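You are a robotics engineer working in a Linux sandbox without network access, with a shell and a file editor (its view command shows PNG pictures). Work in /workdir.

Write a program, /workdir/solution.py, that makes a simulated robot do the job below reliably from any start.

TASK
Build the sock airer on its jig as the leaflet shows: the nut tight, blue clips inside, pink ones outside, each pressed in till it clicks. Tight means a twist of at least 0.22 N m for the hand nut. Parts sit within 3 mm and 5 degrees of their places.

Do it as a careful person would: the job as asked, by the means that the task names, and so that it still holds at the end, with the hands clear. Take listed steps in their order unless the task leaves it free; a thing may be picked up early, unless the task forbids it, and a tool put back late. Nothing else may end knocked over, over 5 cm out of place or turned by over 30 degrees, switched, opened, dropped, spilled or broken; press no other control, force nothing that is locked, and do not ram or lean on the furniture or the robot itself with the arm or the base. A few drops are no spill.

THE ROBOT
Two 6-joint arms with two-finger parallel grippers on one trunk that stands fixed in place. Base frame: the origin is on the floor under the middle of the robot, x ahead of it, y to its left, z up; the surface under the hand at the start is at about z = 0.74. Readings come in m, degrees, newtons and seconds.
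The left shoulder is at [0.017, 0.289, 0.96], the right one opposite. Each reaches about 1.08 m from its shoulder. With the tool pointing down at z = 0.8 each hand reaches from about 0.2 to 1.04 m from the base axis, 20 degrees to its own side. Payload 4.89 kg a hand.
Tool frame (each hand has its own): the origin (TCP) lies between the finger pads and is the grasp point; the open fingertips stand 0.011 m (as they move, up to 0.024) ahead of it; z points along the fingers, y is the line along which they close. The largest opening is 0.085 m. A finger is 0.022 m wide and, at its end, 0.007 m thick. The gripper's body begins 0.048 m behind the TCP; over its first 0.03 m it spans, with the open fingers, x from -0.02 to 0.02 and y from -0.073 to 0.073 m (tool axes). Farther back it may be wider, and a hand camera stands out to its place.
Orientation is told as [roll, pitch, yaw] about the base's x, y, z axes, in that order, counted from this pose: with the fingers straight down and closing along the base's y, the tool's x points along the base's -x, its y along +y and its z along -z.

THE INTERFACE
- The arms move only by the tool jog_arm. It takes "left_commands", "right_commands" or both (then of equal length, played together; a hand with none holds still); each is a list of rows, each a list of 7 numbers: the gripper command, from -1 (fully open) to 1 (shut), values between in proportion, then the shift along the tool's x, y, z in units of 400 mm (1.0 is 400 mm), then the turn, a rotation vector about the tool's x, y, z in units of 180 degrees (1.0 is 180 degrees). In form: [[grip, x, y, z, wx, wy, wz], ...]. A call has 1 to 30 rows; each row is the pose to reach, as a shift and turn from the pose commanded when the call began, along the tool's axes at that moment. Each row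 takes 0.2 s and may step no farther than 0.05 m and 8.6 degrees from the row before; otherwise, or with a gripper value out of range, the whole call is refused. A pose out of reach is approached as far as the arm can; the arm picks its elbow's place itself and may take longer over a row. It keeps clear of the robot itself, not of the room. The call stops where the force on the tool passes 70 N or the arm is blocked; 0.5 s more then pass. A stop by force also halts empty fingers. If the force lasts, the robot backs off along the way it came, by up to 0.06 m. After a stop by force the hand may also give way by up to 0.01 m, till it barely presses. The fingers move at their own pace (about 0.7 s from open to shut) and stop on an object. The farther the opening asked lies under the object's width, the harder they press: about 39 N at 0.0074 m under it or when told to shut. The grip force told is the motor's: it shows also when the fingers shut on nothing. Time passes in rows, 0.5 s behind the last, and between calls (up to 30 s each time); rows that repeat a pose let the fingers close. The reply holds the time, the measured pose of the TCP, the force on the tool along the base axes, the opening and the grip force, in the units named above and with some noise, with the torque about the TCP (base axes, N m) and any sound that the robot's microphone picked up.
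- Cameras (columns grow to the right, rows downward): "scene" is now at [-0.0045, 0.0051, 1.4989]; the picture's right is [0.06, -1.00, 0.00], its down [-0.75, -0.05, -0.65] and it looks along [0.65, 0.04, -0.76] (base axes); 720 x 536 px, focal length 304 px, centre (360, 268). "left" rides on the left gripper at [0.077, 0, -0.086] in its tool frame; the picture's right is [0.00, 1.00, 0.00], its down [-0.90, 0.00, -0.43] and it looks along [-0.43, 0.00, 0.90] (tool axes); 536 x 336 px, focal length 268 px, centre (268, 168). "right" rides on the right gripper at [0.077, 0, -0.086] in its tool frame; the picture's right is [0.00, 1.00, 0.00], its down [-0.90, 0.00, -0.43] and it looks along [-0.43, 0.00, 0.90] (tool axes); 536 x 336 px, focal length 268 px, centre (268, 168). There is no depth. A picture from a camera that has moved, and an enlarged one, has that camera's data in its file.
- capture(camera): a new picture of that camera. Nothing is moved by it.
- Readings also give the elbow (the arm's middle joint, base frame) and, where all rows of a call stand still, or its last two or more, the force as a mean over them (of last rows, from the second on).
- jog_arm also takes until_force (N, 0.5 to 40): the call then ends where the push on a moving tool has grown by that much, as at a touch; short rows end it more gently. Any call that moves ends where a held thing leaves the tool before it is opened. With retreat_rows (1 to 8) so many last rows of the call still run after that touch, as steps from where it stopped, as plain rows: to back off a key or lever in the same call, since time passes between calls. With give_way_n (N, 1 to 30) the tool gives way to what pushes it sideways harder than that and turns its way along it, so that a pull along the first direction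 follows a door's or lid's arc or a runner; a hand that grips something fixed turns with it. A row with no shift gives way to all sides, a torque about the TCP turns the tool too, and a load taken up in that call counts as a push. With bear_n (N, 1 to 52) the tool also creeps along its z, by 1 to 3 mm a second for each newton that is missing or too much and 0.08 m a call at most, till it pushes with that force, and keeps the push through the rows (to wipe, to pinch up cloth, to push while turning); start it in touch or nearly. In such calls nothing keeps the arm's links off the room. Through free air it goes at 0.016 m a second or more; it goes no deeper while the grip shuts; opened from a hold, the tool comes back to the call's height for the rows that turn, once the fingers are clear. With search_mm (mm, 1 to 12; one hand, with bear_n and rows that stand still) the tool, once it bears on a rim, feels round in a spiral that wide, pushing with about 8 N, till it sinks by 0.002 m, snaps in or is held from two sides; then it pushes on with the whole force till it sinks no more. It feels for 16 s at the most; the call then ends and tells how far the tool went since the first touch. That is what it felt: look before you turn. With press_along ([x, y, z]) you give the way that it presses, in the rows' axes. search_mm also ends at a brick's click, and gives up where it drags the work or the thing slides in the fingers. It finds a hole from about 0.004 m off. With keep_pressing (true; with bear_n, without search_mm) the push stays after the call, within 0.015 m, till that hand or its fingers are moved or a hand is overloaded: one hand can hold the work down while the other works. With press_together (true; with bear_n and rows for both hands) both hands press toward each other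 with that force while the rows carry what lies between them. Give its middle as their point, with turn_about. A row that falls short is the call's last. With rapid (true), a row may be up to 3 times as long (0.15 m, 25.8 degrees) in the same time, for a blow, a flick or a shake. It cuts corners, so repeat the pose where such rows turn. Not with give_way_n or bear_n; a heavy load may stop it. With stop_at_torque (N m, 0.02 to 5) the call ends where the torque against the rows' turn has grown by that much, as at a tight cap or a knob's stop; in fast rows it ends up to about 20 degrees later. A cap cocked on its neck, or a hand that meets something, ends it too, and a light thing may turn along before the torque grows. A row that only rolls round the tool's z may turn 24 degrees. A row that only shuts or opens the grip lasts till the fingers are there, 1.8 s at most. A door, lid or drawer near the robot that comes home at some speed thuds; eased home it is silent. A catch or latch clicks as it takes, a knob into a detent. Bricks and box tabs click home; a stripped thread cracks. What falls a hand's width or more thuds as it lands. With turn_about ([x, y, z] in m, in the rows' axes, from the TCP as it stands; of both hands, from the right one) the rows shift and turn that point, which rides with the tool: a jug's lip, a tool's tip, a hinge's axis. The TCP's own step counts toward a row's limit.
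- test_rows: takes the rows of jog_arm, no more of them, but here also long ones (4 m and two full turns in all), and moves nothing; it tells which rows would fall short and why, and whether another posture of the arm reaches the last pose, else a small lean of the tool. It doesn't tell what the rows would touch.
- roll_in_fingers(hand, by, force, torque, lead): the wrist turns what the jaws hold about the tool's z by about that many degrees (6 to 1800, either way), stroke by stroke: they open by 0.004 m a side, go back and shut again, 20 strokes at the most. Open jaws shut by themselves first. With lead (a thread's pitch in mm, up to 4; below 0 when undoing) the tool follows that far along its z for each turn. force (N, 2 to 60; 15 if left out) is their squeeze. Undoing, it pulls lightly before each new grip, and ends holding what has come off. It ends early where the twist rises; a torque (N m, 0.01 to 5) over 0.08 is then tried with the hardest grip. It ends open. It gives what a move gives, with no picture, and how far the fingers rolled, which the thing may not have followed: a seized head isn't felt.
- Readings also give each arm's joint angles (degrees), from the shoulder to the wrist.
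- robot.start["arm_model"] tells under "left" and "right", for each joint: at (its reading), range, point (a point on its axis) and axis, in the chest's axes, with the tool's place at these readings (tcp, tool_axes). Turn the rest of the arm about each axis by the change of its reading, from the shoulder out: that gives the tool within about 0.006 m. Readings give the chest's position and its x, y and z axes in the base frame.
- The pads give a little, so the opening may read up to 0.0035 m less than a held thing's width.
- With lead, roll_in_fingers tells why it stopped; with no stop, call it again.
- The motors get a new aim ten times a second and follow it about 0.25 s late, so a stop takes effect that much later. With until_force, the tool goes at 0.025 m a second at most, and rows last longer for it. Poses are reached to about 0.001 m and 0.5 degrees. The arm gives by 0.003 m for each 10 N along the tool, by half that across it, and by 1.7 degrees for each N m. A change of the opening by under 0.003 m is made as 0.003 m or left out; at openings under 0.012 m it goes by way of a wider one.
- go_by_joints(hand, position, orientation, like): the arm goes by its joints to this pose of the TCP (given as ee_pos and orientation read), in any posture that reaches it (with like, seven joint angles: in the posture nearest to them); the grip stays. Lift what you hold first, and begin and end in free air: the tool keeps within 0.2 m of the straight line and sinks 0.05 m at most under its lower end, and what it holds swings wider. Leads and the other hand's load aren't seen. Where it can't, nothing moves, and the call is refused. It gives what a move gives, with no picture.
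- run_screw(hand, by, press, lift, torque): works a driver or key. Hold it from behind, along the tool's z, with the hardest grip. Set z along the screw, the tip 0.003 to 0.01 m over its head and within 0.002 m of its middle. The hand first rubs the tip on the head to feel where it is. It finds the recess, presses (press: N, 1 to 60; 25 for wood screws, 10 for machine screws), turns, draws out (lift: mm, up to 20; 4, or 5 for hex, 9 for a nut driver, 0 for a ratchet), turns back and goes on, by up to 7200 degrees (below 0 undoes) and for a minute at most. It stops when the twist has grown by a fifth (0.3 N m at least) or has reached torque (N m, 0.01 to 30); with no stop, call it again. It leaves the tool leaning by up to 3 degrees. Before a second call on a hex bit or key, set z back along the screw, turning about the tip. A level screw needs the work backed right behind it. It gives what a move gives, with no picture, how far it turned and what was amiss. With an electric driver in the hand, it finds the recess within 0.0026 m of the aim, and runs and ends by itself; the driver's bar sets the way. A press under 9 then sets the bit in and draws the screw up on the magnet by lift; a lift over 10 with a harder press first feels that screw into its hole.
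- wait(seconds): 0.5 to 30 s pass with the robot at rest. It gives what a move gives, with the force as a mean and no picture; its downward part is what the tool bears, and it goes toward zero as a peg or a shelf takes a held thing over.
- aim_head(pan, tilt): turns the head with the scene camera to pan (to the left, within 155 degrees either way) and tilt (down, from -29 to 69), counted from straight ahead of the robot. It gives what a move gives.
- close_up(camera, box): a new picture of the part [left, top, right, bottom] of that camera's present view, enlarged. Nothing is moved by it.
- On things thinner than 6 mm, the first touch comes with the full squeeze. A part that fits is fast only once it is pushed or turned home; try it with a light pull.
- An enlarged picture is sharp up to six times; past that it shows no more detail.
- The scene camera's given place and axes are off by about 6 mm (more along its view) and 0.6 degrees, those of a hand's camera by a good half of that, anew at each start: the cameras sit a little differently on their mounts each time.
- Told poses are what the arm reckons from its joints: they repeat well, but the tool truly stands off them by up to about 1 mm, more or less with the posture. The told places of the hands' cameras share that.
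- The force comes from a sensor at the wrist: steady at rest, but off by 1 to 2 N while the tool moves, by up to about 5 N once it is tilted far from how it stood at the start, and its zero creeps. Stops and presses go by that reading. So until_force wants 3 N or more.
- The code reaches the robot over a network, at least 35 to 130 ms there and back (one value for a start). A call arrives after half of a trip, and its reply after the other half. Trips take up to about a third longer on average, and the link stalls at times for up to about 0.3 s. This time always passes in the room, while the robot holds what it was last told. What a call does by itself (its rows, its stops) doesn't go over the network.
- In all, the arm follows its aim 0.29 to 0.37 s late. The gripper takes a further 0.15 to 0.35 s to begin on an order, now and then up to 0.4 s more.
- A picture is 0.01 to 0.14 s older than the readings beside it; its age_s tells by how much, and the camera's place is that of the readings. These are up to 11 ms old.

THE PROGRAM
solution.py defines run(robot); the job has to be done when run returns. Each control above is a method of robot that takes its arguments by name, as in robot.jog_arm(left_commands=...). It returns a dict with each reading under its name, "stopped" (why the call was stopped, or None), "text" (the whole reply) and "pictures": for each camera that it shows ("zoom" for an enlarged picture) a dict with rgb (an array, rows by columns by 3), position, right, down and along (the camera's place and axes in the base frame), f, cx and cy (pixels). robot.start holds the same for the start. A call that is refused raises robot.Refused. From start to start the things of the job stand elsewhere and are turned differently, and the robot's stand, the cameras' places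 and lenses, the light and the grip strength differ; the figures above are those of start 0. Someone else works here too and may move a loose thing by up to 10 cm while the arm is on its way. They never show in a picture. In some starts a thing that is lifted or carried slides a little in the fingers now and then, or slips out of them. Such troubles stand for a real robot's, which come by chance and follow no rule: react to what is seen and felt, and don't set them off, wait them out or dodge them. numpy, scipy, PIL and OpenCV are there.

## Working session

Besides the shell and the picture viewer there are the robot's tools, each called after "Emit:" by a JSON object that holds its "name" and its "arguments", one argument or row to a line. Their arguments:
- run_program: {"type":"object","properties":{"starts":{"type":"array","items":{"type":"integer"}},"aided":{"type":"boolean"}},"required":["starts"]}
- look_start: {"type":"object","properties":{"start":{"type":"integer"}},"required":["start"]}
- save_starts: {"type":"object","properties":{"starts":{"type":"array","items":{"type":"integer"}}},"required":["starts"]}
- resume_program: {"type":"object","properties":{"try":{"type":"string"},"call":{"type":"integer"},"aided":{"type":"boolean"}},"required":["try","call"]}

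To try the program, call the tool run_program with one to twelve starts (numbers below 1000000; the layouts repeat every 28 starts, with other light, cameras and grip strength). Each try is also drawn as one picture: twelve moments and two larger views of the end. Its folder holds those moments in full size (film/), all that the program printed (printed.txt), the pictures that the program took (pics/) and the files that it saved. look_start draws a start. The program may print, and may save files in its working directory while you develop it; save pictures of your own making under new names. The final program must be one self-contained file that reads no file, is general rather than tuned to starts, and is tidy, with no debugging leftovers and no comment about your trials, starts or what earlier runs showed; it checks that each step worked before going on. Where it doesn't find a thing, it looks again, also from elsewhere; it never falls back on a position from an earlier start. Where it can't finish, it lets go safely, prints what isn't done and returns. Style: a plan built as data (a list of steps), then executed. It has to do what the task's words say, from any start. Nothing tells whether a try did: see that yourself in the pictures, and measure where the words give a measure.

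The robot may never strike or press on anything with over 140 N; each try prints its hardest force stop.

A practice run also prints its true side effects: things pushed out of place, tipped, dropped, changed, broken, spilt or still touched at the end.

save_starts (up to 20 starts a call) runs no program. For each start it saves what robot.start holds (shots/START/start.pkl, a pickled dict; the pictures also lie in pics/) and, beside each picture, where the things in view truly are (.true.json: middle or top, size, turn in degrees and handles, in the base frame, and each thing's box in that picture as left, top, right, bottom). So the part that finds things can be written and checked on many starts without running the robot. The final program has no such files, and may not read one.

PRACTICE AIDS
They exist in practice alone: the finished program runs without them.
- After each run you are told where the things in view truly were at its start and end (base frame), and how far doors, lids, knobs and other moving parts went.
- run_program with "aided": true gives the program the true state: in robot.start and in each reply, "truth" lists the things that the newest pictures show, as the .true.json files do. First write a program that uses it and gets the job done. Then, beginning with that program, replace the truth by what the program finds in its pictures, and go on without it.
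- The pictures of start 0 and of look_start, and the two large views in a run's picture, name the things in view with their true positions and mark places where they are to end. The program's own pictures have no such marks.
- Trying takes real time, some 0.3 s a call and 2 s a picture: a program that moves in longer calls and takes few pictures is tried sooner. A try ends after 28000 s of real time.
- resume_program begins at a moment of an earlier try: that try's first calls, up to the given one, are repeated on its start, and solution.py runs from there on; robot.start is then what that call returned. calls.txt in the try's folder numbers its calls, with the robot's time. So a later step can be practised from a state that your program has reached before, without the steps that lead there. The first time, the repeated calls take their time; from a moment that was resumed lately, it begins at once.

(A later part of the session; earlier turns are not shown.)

```bash
cd /workdir && cat dev/build.sh && cat dev/flip.py && cat dev/debug.py && wc -l src/*.py && ls runs | tail -5
```

```text
#!/bin/sh
# build.sh [try-file] : development build
cd /workdir && cat src/*.py $1 dev/debug.py > solution.py && python -m py_compile solution.py && python -m pyflakes solution.py 2>/dev/null | head


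# ---- practice only: lay the nut upside down first
def flip_nut(bench):
    nut = bench.loose(NUT, 'yellow')[0]
    g = first_grasp(bench, grasps(bench, nut, nut.pose, False), [table_places(bench, nut, [turn('y', a)]) for a in (130, 120, 110, 100)])
    if not g: return print('no flip')
    pick(bench, g)
    if g.hand.load: set_down(bench, g.hand, g.goal); print('flipped')
_i = [s[0] for s in PLAN].index('fit arm 1')
PLAN.insert(_i, ('flip', _step('flip', flip_nut)))
def take_nut(bench):
    hand, way = fetch(bench, NUT, "yellow", bench.jig.pose @ NUT_SEAT); print('nut taken'); put_aside(bench, hand)
def try_board(bench):
    c = min(standing_clips(bench), key=lambda c: apart(c.pose, bench.jig.pose)[0]); b0 = bench.loose(BOARD, 'wood')[0].pose
    if drag_board(bench, c):
        take_stock(bench, look_at(bench, b0[:3, 3], -UP), BOARD, 'wood'); print('board', fmt(inv(b0) @ bench.loose(BOARD, 'wood')[0].pose))
def try_nut_drag(bench):
    nut = bench.loose(NUT, 'yellow')[0]; a = nut.pose
    if drag_free(bench, nut):
        search(bench, NUT, 'yellow', True); print('nut', fmt(a), fmt(nut.pose), fmt(bench.loose(NUT, 'yellow')[0].pose))
PLAN = PLAN[:_i + 1] + [(f.__name__, _step(f.__name__, f)) for f in (take_nut, try_nut_drag, try_board)]
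ATTEMPTS = 3


# ---- development hooks
import pickle, time, warnings
warnings.filterwarnings('ignore', 'Gimbal')
np.set_printoptions(suppress=True, precision=2, linewidth=200)
DBG = dict(n=0, views=[], fits=[], quiet=False)
_log = open('log.txt', 'w')
def log(*a):
    print(*a, file=_log); _log.flush()
def fmt(T):
    return '[%.1f %.1f %.1f | %.2f %.2f %.2f]' % (*(T[:3, 3] * 1000), *Rotation.from_matrix(T[:3, :3]).as_euler('xyz', degrees=True))
_vinit = View.__init__
def _init(self, picture, *a, **k):
    _vinit(self, picture, *a, **k); self.picture = picture
View.__init__ = _init
_fit = fit
def fit(views, shape, colour, T, play, *a, **k):
    R, seen = _fit(views, shape, colour, T, play, *a, **k)
    if len(views) > 1: return R, seen
    _record(views[0], shape, colour, T, play, a, k, R, seen)
    return R, seen
def _record(self, shape, colour, T, play, a, k, R, seen):
    DBG['n'] += 1
    pts = self.edges(shape, R)[0]
    log('  fit', DBG['n'], shape.name, colour, fmt(R), 'seen %.2f of %d' % (seen, len(pts)), 'f %.0f' % self.f)
    if not any(v is self.picture for v in DBG['views']): DBG['views'].append(self.picture)
    DBG['fits'].append(dict(n=DBG['n'], picture=self.picture, grey=self.grey, camera=self.camera, blockers=self.blockers, shape=shape.name, colour=colour, T=T, play=play, a=a, k=k, R=R, seen=seen))
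_make_out = make_out
def make_out(views, shape, colour, lump):
    R, seen = _make_out(views, shape, colour, lump)
    if R is None:
        log('MAKE_OUT nothing', len(lump)); return R, seen
    log('MAKE_OUT', shape.name, len(lump), fmt(principal_pose(lump)), '->', fmt(R), 'seen %.2f' % seen)
    for v in views: _record(v, shape, colour, R, None, (), {}, R, seen)
    near(R[:3, 3])
    return R, seen
def near(p):
    for t in DBG.get('truth') or []:
        if np.linalg.norm(np.subtract(t['centre'], p)) < 0.045: log('   TRUTH', t['name'], t['centre'], t['yaw'], 'tilt', t.get('tilt'), t['foot_top_z'])
_play = Hand.play
def _play2(self, path, **o):
    r = _play(self, path, **o)
    if DBG['quiet'] and not r: return r
    extra = [l for l in self.reading['text'].split('\n') if not l.startswith(('t:', 'left_', 'right_', 'left j', 'right j', 'chest', 'head'))]
    log('    t%.1f' % self.reading['t'], self.name[0], len(path), o or '', self.read('ee_pos'), self.read('orientation'), 'F', self.read('ft_force'), 'w', self.read('grip_width'), self.read('finger_force'), ' | '.join(extra)[:400].replace("the force on the tool changed by as much as was asked; the commanded pose now lies on the row's line, as far along as the tool got", 'touch'))
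    return r
Hand.play = _play2
_settle = Hand.settle
def _settle2(self, goal, key=(0, 0, 0)):
    n = self.robot.calls; DBG['quiet'] = True
    try: _settle(self, goal, key)
    finally: DBG['quiet'] = False
    log('    settle x%d' % (self.robot.calls - n), self.read('ee_pos'), self.read('orientation'), 'key err', 1000 * (apply(self.pose, key) - apply(goal, key)), 'ang %.2f' % apart(self.pose, goal)[1])
Hand.settle = _settle2
_solve = solve_mount
def solve_mount(views, poses, level=None):
    j, m = _solve(views, poses, level); log('MOUNT jig', fmt(j), 'err', fmt(m), len(views)); return j, m
def _wrap(name, before=None, after=None):
    f = globals()[name]
    def g(*a, **k):
        if before: log(name.upper(), before(*a, **k))
        r = f(*a, **k)
        if after: log(name.upper(), '->', after(r, *a, **k))
        return r
    globals()[name] = g
_wrap('take_stock', after=lambda r, b, v, *a: ' '.join('%s%d' % (c[0] + s.name[0], len(b.loose(s, c))) for s, c in [*COUNTS, (BOARD, 'wood')]))
def fmt_grasp(g):
    return 'cost %.0f %s %s at %s tool %s hold %s rolls %.0f %.0f spare %.3f %.3f' % (g.cost, g.hand.name, g.part, fmt(g.part.pose), fmt(g.tool @ DOWNWARD), fmt(g.hold @ DOWNWARD), g.hand.roll(g.tool), g.hand.roll(g.goal @ inv(g.hold)), g.hand.spare_reach(g.tool), g.hand.spare_reach(g.goal @ inv(g.hold)))
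_wrap('choose_grasp', after=lambda r, *a, **k: r and fmt_grasp(r) + ('' if r.final else (' STAGED OFFER ' if r.for_other else ' STAGED ') + fmt(r.goal)) + (' WAY %s' % r.way if r.way[2] < .99 else ''))
_wrap('drag_free', before=lambda b, p: fmt(p.pose), after=lambda r, b, p: '%s %s' % (r, fmt(p.pose)))
_wrap('drag_board', before=lambda b, p: fmt(p.pose), after=lambda r, b, p: r)
_wrap('hand_over', before=lambda *a: '', after=lambda r, *a: fmt_grasp(r))
_wrap('find_posts', after=lambda r, b: fmt(b.parts[-1].pose))
_wrap('skews', after=lambda r, b: r * 1000)
_wrap('put_aside', before=lambda b, h: str(h.load))
_wrap('press_home', before=lambda b, c: str(c))
_wrap('examine', before=lambda b, s, c, p: '%s %s' % (c, p * 1000))
_wrap('measure_leaflet', before=lambda b: b.leaflet is not None and fmt(b.leaflet), after=lambda r, b: '%s %s' % (b.leaflet is not None and fmt(b.leaflet), b.doubt))
_wrap('carve', after=lambda r, *a: len(r))
_wrap('lookout', after=lambda r, b, h, base, over, m: 1000 * apply(inv(over), r[:3, 3]))
_wrap('measure_hold', before=None, after=lambda r, h, *a: fmt(h.hold @ DOWNWARD) + ' key %s' % (apply(h.hold, h.load.shape.key) * 1000))
_wrap('pick', after=lambda r, b, g: 'moved' if not g.hand.load else fmt(g.hand.hold @ DOWNWARD) + ' key %s' % (apply(g.hand.hold, g.part.shape.key) * 1000))
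_wrap('line_up', after=lambda r, b, h, base, seat, *a, **k: 'in seat frame %s key err %s' % (fmt(inv(base.pose @ seat) @ h.pose @ h.hold), 1000 * (apply(inv(base.pose @ seat) @ h.pose @ h.hold, h.load.shape.key) - h.load.shape.key)))
_wrap('engage', after=lambda r, b, h, base, seat, *a: fmt(inv(base.pose @ seat) @ h.pose @ h.hold))
_wrap('survey', after=lambda r, b: 'hub %.2f ' % np.mean([bearing(apply(inv(b.home @ SLOTS[k]) @ b.built['arm', k].pose, ARM.key)) for k in range(6)]) + ' '.join('(x%.1f y%.1f a%.1f)' % (*(1000 * (apply(inv(b.home @ arm_seat(k)) @ b.built['arm', k].pose, (.051, 0, 0)) - (.051, 0, 0)))[:2], bearing((inv(b.home @ arm_seat(k)) @ b.built['arm', k].pose)[:3, 0])) for k in range(6)))
def odd():
    for t in DBG.get('truth') or []:
        if t.get('tilt', 0) > 2 or .748 < t['foot_top_z'][0] < .816 or t['foot_top_z'][0] > .823: log('   TRUTH', t['name'], t['centre'], t['yaw'], 'tilt', t.get('tilt'), t['foot_top_z'])
_tinit = Trouble.__init__
def _t2(self, *a):
    _tinit(self, *a); log('TROUBLE', *a); odd()
Trouble.__init__ = _t2
import io, zlib, base64
_CK = {}
_CLS = dict(Grasp=Grasp, Bench=Bench, Hand=Hand, Part=Part, View=View, **{'S' + s.name: s for s in list(globals().values()) if isinstance(s, Shape)})
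class _Robot:
    def __init__(self, robot): self._r = robot; self.calls = globals().get('CKPT_CALL', 0)
    def __getattr__(self, name):
        f = getattr(self._r, name)
        if name in ('start', 'Refused'): return f
        def g(**k):
            self.calls += 1
            r = f(**k)
            if name not in ('jog_arm', 'capture', 'close_up', 'wait', 'aim_head'):
                log('    CALL', name, k, ' | '.join(l for l in r['text'].split('\n') if not l.startswith(('t:', 'left_', 'right_', 'left j', 'right j', 'chest', 'head'))), *[r.get(k.get('hand', 'left') + '_' + w) for w in ('ee_pos', 'orientation', 'ft_force', 'wrist_torque', 'grip_width')])
            if r.get('truth'): DBG['truth'] = r['truth']
            return r
        return g
def checkpoint(bench, label):
    class P(pickle.Pickler):
        def persistent_id(self, o):
            if isinstance(o, _Robot): return 'robot'
            if isinstance(o, np.ndarray) and o.size > 100000: return ('zeros', o.shape)
            for k, v in _CLS.items():
                if v is o: return k
    f = io.BytesIO(); P(f, protocol=2).dump(bench)
    _CK[bench.robot.calls] = (label, zlib.compress(f.getvalue())); log('CHECKPOINT', bench.robot.calls, label)
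    pickle.dump(_CK, open('checkpoints.pkl', 'wb'))
def restore(robot):
    class U(pickle.Unpickler):
        def persistent_load(self, k):
            return robot if k == 'robot' else np.zeros(k[1], np.float32) if isinstance(k, tuple) else _CLS[k]
    bench = U(io.BytesIO(zlib.decompress(base64.b64decode(CKPT)))).load()
    r = robot.wait(seconds=0.5)
    for h in bench.hands: h.reading = r
    return bench
def final_truth(robot):
    b = DBG.get('bench')
    if not (b and DBG.get('truth') and b.home is not None): return
    robot.capture(camera='scene')
    rows = []
    for t in DBG['truth']:
        p = apply(inv(b.home), t['centre']); k = int(np.round(bearing(p) / 60)) % 6
        q = apply(inv(SLOTS[k]), p) * 1000; yaw = (t['yaw'] - bearing((b.home @ SLOTS[k])[:3, 0]) + 90) % 180 - 90
        rows.append((t['name'], round(q[0] / 20), k, '%s%d(%.0f %.1f %.0f y%.0f t%s)' % (t['name'][-4:].strip(), k, *q, yaw, t.get('tilt', 0))))
    log('FINAL', ' '.join(r[-1] for r in sorted(rows)))
def _step(name, action):
    def g(b, *a):
        DBG['bench'] = b
        checkpoint(b, name); return action(b, *a)
    return g
PLAN = [(s[0], _step(s[0], globals()[s[1].__name__]), *s[2:]) for s in PLAN]
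_run = run
def run(robot):
    robot = _Robot(robot)
    t0 = time.time(); c0 = time.process_time()
    try:
        _run(robot)
        final_truth(robot)
    except Exception as e:
        import traceback; log(traceback.format_exc()); print('CRASH', repr(e))
    finally:
        log('REAL %.0f s, cpu %.0f s' % (time.time() - t0, time.process_time() - c0))
        for p in DBG['views']:
            if 'png' not in p: p['png'] = cv2.imencode('.jpg', p['rgb'][..., ::-1], [cv2.IMWRITE_JPEG_QUALITY, 96, cv2.IMWRITE_JPEG_SAMPLING_FACTOR, cv2.IMWRITE_JPEG_SAMPLING_FACTOR_444])[1]
        slim = {id(p): {k: v for k, v in p.items() if k != 'rgb'} for p in DBG['views']}
        pickle.dump([dict(f, picture=slim[id(f['picture'])], blockers=[b.astype(np.float32) for b in f['blockers']]) for f in DBG['fits']], open('fits.pkl', 'wb'))
def _held_truth(h):
    c = apply(h.load_pose, (0, 0, -0.0315 if h.load.shape is CLIP else -0.005))
    ts = sorted(DBG.get('truth') or [], key=lambda t: np.linalg.norm(t['centre'] - c))[:1]
    for t in ts:
        return 'err(tool) %s tilt true %s est %.1f foot err %.1f' % (1000 * (t['centre'] - c) @ h.pose[:3, :3], t.get('tilt'), tilt_of(h.load_pose), 1000 * (t['foot_top_z'][0] - apply(h.load_pose, h.load.shape.key)[2]))
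_wrap('measure_hold', after=lambda r, h, *a: _held_truth(h))
_hold_txt = lambda h: fmt(h.hold @ DOWNWARD) + ' key %s' % (apply(h.hold, h.load.shape.key) * 1000)
_wrap('gauge_clip', before=lambda b, h, g: _hold_txt(h), after=lambda r, b, h, g: _hold_txt(h) + ' ' + _held_truth(h))
_wrap('clip_unmoved', after=lambda r, h, v: '%s %s' % (r, _hold_txt(h)))
  275 src/10_geometry.py
  258 src/20_vision.py
  223 src/30_hand.py
  248 src/40_bench.py
  233 src/50_parts.py
  532 src/60_handling.py
  193 src/70_steps.py
   54 src/80_plan.py
 2016 total
049_start96
050_start23
050_start27
050_start5
050_start96
```

```bash
cd /workdir && cat src/70_steps.py src/80_plan.py
```

```text
# ---------------------------------------------------------------- the steps

NUT_SEAT = shift(z=ARM_HEIGHT + NUT_HEIGHT)
NUT_TORQUE = 0.3  # N m, a safe margin over the 0.22 that is asked for


def arm_seat(slot):
    return SLOTS[slot] @ shift(PIN_RADIUS - PIN_HOLE, 0, ARM_HEIGHT)


def clip_seat(colour):
    return shift(CLIP_HOLES[colour], 0, CLIP_HEIGHT)


def fit_arm(bench, slot):
    """Puts an arm on a pin of the hub."""
    seat = arm_seat(slot)
    hand, _ = fetch(bench, ARM, "green", bench.jig.pose @ seat)
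    arm = hand.load
    engage(bench, hand, bench.jig, seat, PIN_HEIGHT, 7 * MM)
    release(hand)
    view = hand.snap(arm.points).behind(bench.solids([arm]))
    arm.pose, seen = fit([view], ARM, "green", bench.jig.pose @ seat, play_on(UP, 20, 10))
    if seen < 0.6 or apart(arm.pose, bench.jig.pose @ seat)[0] > 3 * MM:
        bench.forget(arm)
        raise Trouble("the arm does not lie in its place")
    arm.fixed, bench.built["arm", slot] = True, arm


def roll_nut(bench, hand, degrees):
    """Turns the nut between the fingers, lets go and measures its height; returns whether it met the torque."""
    nut, hand.load = bench.built["nut"], None
    stopped = hand.order(bench.robot.roll_in_fingers, hand=hand.name, by=degrees, lead=np.copysign(NUT_PITCH, degrees),
                         torque=NUT_TORQUE if degrees > 0 else 2 * NUT_TORQUE)
    hand.opening = hand.width
    hand.grip(NUT.width + SLACK)
    hand.move(raised(hand.pose, 0.04), 0.008)
    view = hand.snap(nut.points, 0.012)
    guess = view.best_of(NUT, "yellow", spread(bench.jig.pose @ NUT_SEAT, zs=range(-2, 16)), 1.5 * MM)
    T, seen = fit([view], NUT, "yellow", guess, (2, 2, 5, 2, 2, 0.01), 4 * MM)
    if seen < 0.5:
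        raise Trouble("the nut is not made out on the stud")
    nut.pose = T
    return "torque" in (stopped or "")


def start_nut(bench):
    """Sets the nut on the stud and gives it its first turn."""
    if "nut" not in bench.built:
        hand, way = fetch(bench, NUT, "yellow", bench.jig.pose @ NUT_SEAT)
        nut = hand.load
        engage(bench, hand, bench.jig, NUT_SEAT @ way, STUD_HEIGHT - ARM_HEIGHT, 3.5 * MM)
        nut.pose, nut.fixed, bench.built["nut"] = hand.load_pose, True, nut
        roll_nut(bench, hand, 360)


def reach_knob(bench):
    """Brings the open fingers round the knob of the nut on the stud; returns the hand."""
    foot = bench.built["nut"].pose[2, 3] - NUT.handle[2]
    place = np.r_[bench.jig.pose[:2, 3], foot + FINGERTIP + 3 * MM]
    hand = bench.nearer_hand(bench.home[:3, 3])
    over = hand.posed(place + UP * 0.04, -UP, 0)
    hand.grip(NUT.width + SLACK)
    bench.go(hand, over)
    hand.settle(over)
    hand.feel(-UP * 0.04, 5, 4 * MM)
    return hand


def tighten_nut(bench):
    """Runs the nut down on the arms until it takes the torque; one that sticks on the way is turned back."""
    tight = any(roll_nut(bench, reach_knob(bench), 720) for _ in range(6))
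    high = bench.built["nut"].pose[2, 3] - (bench.jig.pose @ NUT_SEAT)[2, 3]
    if tight and high > 4 * MM:
        roll_nut(bench, reach_knob(bench), -360)
    if not tight or high > 4 * MM:
        raise Trouble(f"the nut is {'stuck' if tight else 'loose'}, {high / MM:.0f} mm over the arms")


def measure_arm(bench, hand, slot):
    """Measures a built-in arm, and with it its clips; returns the view, or None if the arm is not made out."""
    arm, *clips = (bench.built[kind, slot] for kind in ("arm", *CLIP_HOLES) if (kind, slot) in bench.built)
    whole = hand.snap(np.vstack([part.points for part in (arm, *clips)]), 0.012)
    view = whole.behind(bench.solids([arm, bench.jig], 1 * MM))
    guess = view.best_of(ARM, "green", [bench.swung(arm.pose, angle) for angle in span(5, 0.25)], 1 * MM)
    T, seen = fit([view], ARM, "green", guess, KNOWN)
    if seen < 0.4:
        return None
    arm.pose = T
    for clip in clips:
        clip.pose = arm.pose @ clip_seat(clip.colour)
    return whole


def survey(bench):
    """Measures all arms from one place, above them or else to a side; returns a view of each."""
    hand, points = bench.nearer_hand(bench.home[:3, 3]), np.vstack([part.points for part in bench.built.values()])
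    for pointing in [-UP] + [leaning(15, heading) for heading in range(0, 360, 90)]:
        bench.go(hand, bench.viewpoint(hand, points, 0.44, pointing=pointing))
        hand.grip(FULL_OPENING)
        views = [measure_arm(bench, hand, slot) for slot in range(6)]
        if all(views):
            return views
    raise Trouble("an arm is not made out on the jig")


def clicked(hand):
    return "snap" in hand.heard or "click" in hand.heard


def press_till_click(hand, depth):
    for force in (24, 32, 40):
        if not clicked(hand):
            hand.feel(-UP * depth, force, 1 * MM)


def press_home(bench, clip):
    """Pushes on a clip with the shut fingertips, which can bear harder than a grip."""
    hand = bench.grasp.hand
    over, lowest = fingertip_on(clip.pose[:3, 3] + UP * 0.006, clip.pose @ inv(bench.grasp.hold))
    bench.go(hand, raised(over, 0.006))
    hand.grip(0)
    hand.settle(over, lowest)
    press_till_click(hand, 0.06)
    hand.grip(SLACK)
    hand.move(raised(over, 0.01))
    if not clicked(hand):
        raise Trouble(f"the {clip} does not click")


def fit_clip(bench, colour, slot):
    """Sets a clip in its hole and presses it till it clicks."""
    arm, seat = bench.built["arm", slot], clip_seat(colour)
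    if (colour, slot) not in bench.built:
        hand, way = fetch(bench, CLIP, colour, arm.pose @ seat)
        clip, hand.heard = hand.load, ""
        engage(bench, hand, arm, seat @ way, CLIP_STUD, 5 * MM)
        press_till_click(hand, 0.028)
        release(hand)
        clip.pose = arm.pose @ seat @ way
        if not clicked(hand) and not confirm(bench, hand, clip):
            raise Trouble(f"the {clip} does not stand in its hole")
        clip.fixed, bench.built[colour, slot] = True, clip
    if not clicked(bench.grasp.hand):
        press_home(bench, bench.built[colour, slot])


def skews(bench):
    """How far each pink clip stands beside its place, midway between where the hub and the jig would have it."""
    survey(bench)
    view = bench.nearer_hand(bench.home[:3, 3]).snap(bench.jig.points, 0).behind(bench.solids([bench.jig], 1 * MM))
    hub, seen = fit([view], JIG, None, bench.home, play_on(UP, 2, 2))
    hub = hub if seen > 0.4 else bench.home
    hub = hub @ turn("z", bearing((inv(hub) @ bench.home)[:3, 0]) / 2)
    return np.array([(inv(hub @ SLOTS[slot]) @ bench.built["pink", slot].pose)[1, 3] for slot in range(6)])


def push_aside(bench, clip, distance):
    """Pushes a built-in clip along its y with one of the open fingers, which swings its arm on the pin."""
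    grasp = min(grasps(bench, clip, clip.pose, True), key=cost_of, default=None)
    if not grasp:
        raise Trouble(f"no hand gets at a {clip}")
    hand = grasp.hand
    hand.grip(grasp.width + SLACK)
    bench.go(hand, raised(grasp.tool, RISE))
    T, seen = locate(hand.snap(clip.points).behind(bench.solids([clip])), CLIP, clip.colour, clip.pose)
    around = pose((T if seen > 0.45 else clip.pose)[:3, 3], clip.pose[:3, :3]) @ inv(grasp.hold)
    hand.settle(raised(around, RISE))
    if not hand.feel(-UP * (RISE - 6 * MM), 5, 3 * MM):
        step = clip.pose[:3, 1] * (distance + np.copysign(hand.width - CLIP.width, distance) / 2)
        hand.settle(moved(around, step + UP * 6 * MM), (0, 0, 0.015))
        hand.move(raised(around, 6 * MM))
    hand.move(raised(around, RISE), 0.008)


def straighten(bench):
    """The hub has some play in the jig, so the nut leaves the arms askew on their pins: eases them into line."""
    for limit in np.linspace(1, 2, 16) * MM:
        slot, offset = max(enumerate(skews(bench)), key=lambda skew: abs(skew[1]))
        if abs(offset) < limit:
            return
        push_aside(bench, bench.built["pink", slot], -offset)
    raise Trouble("the arms stay askew")


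def check_clips(bench):
    """Looks whether each hole has its clip."""
    views = survey(bench)
    for colour, (slot, view) in itertools.product(CLIP_HOLES, enumerate(views)):
        clip = bench.built[colour, slot]
        in_sight = view.behind(bench.solids([clip], 3 * MM)).shows(apply(clip.pose, CLIP_HEAD)).all()
        if in_sight and not stands_at(view, colour, clip.pose):
            raise Trouble(f"a {clip} is not seen in its place")
# ---------------------------------------------------------------- the plan

PLAN = (
    [("find the jig", find_jig)]
    + [(f"calibrate the {side} camera", calibrate, side) for side in ("left", "right")]
    + [("measure the leaflet", measure_leaflet), ("find the parts", find_parts), ("find the jig's posts", find_posts)]
    + [(f"fit arm {slot + 1}", fit_arm, slot) for slot in range(6)]
    + [("start the nut", start_nut), ("tighten the nut", tighten_nut), ("measure the arms", survey)]
    + [(f"fit {colour} clip {slot + 1}", fit_clip, colour, slot) for colour in ("blue", "pink") for slot in range(6)]
    + [("straighten the arms", straighten), ("check the clips", check_clips)]
)
ATTEMPTS = 8


def recover(bench):
    """After a trouble: notes a part that a hand has lost, and puts aside one that it still holds."""
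    for hand in bench.hands:
        hand.pause()
        if hand.load and holds(hand):
            put_aside(bench, hand)
        if hand.load:
            hand.load.pose = (hand.load.pose + hand.load_pose) / 2
            bench.forget(hand.load)
            hand.load = None


def attempt(bench, name, action, *arguments):
    """Tries a step once; returns whether it worked."""
    try:
        action(bench, *arguments)
    except Trouble as trouble:
        print(f"{name}: {trouble}")
        return False
    return True


def clear_hands(bench):
    for hand in bench.hands:
        bench.park(hand)


def run(robot):
    bench = Bench(robot)
    for number, step in enumerate(PLAN):
        for _ in range(ATTEMPTS):
            if attempt(bench, *step):
                break
            any(attempt(bench, "free the hands", recover) for _ in range(ATTEMPTS))
        else:
            attempt(bench, "clear the hands", clear_hands)
            print("Not done:", ", ".join(step[0] for step in PLAN[number:]))
            return
    attempt(bench, "clear the hands", clear_hands)
    print("The airer is built.")
```

```bash
cd /workdir && sed -i "s/('flip', _step('flip', flip_nut))/('flip', flip_nut)/; s/(f.__name__, _step(f.__name__, f))/(f.__name__, f)/" dev/flip.py && sed -i 's/python -m pyflakes solution.py 2>\/dev\/null | head/(cd \/tmp \&\& python -c "import runpy; runpy.run_path(\\"\/workdir\/solution.py\\"); print(\\"imports\\")")/' dev/build.sh && cat dev/build.sh && dev/build.sh dev/flip.py
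```

```text
#!/bin/sh
# build.sh [try-file] : development build
cd /workdir && cat src/*.py $1 dev/debug.py > solution.py && python -m py_compile solution.py && (cd /tmp && python -c "import runpy; runpy.run_path(\"/workdir/solution.py\"); print(\"imports\")")
imports
```

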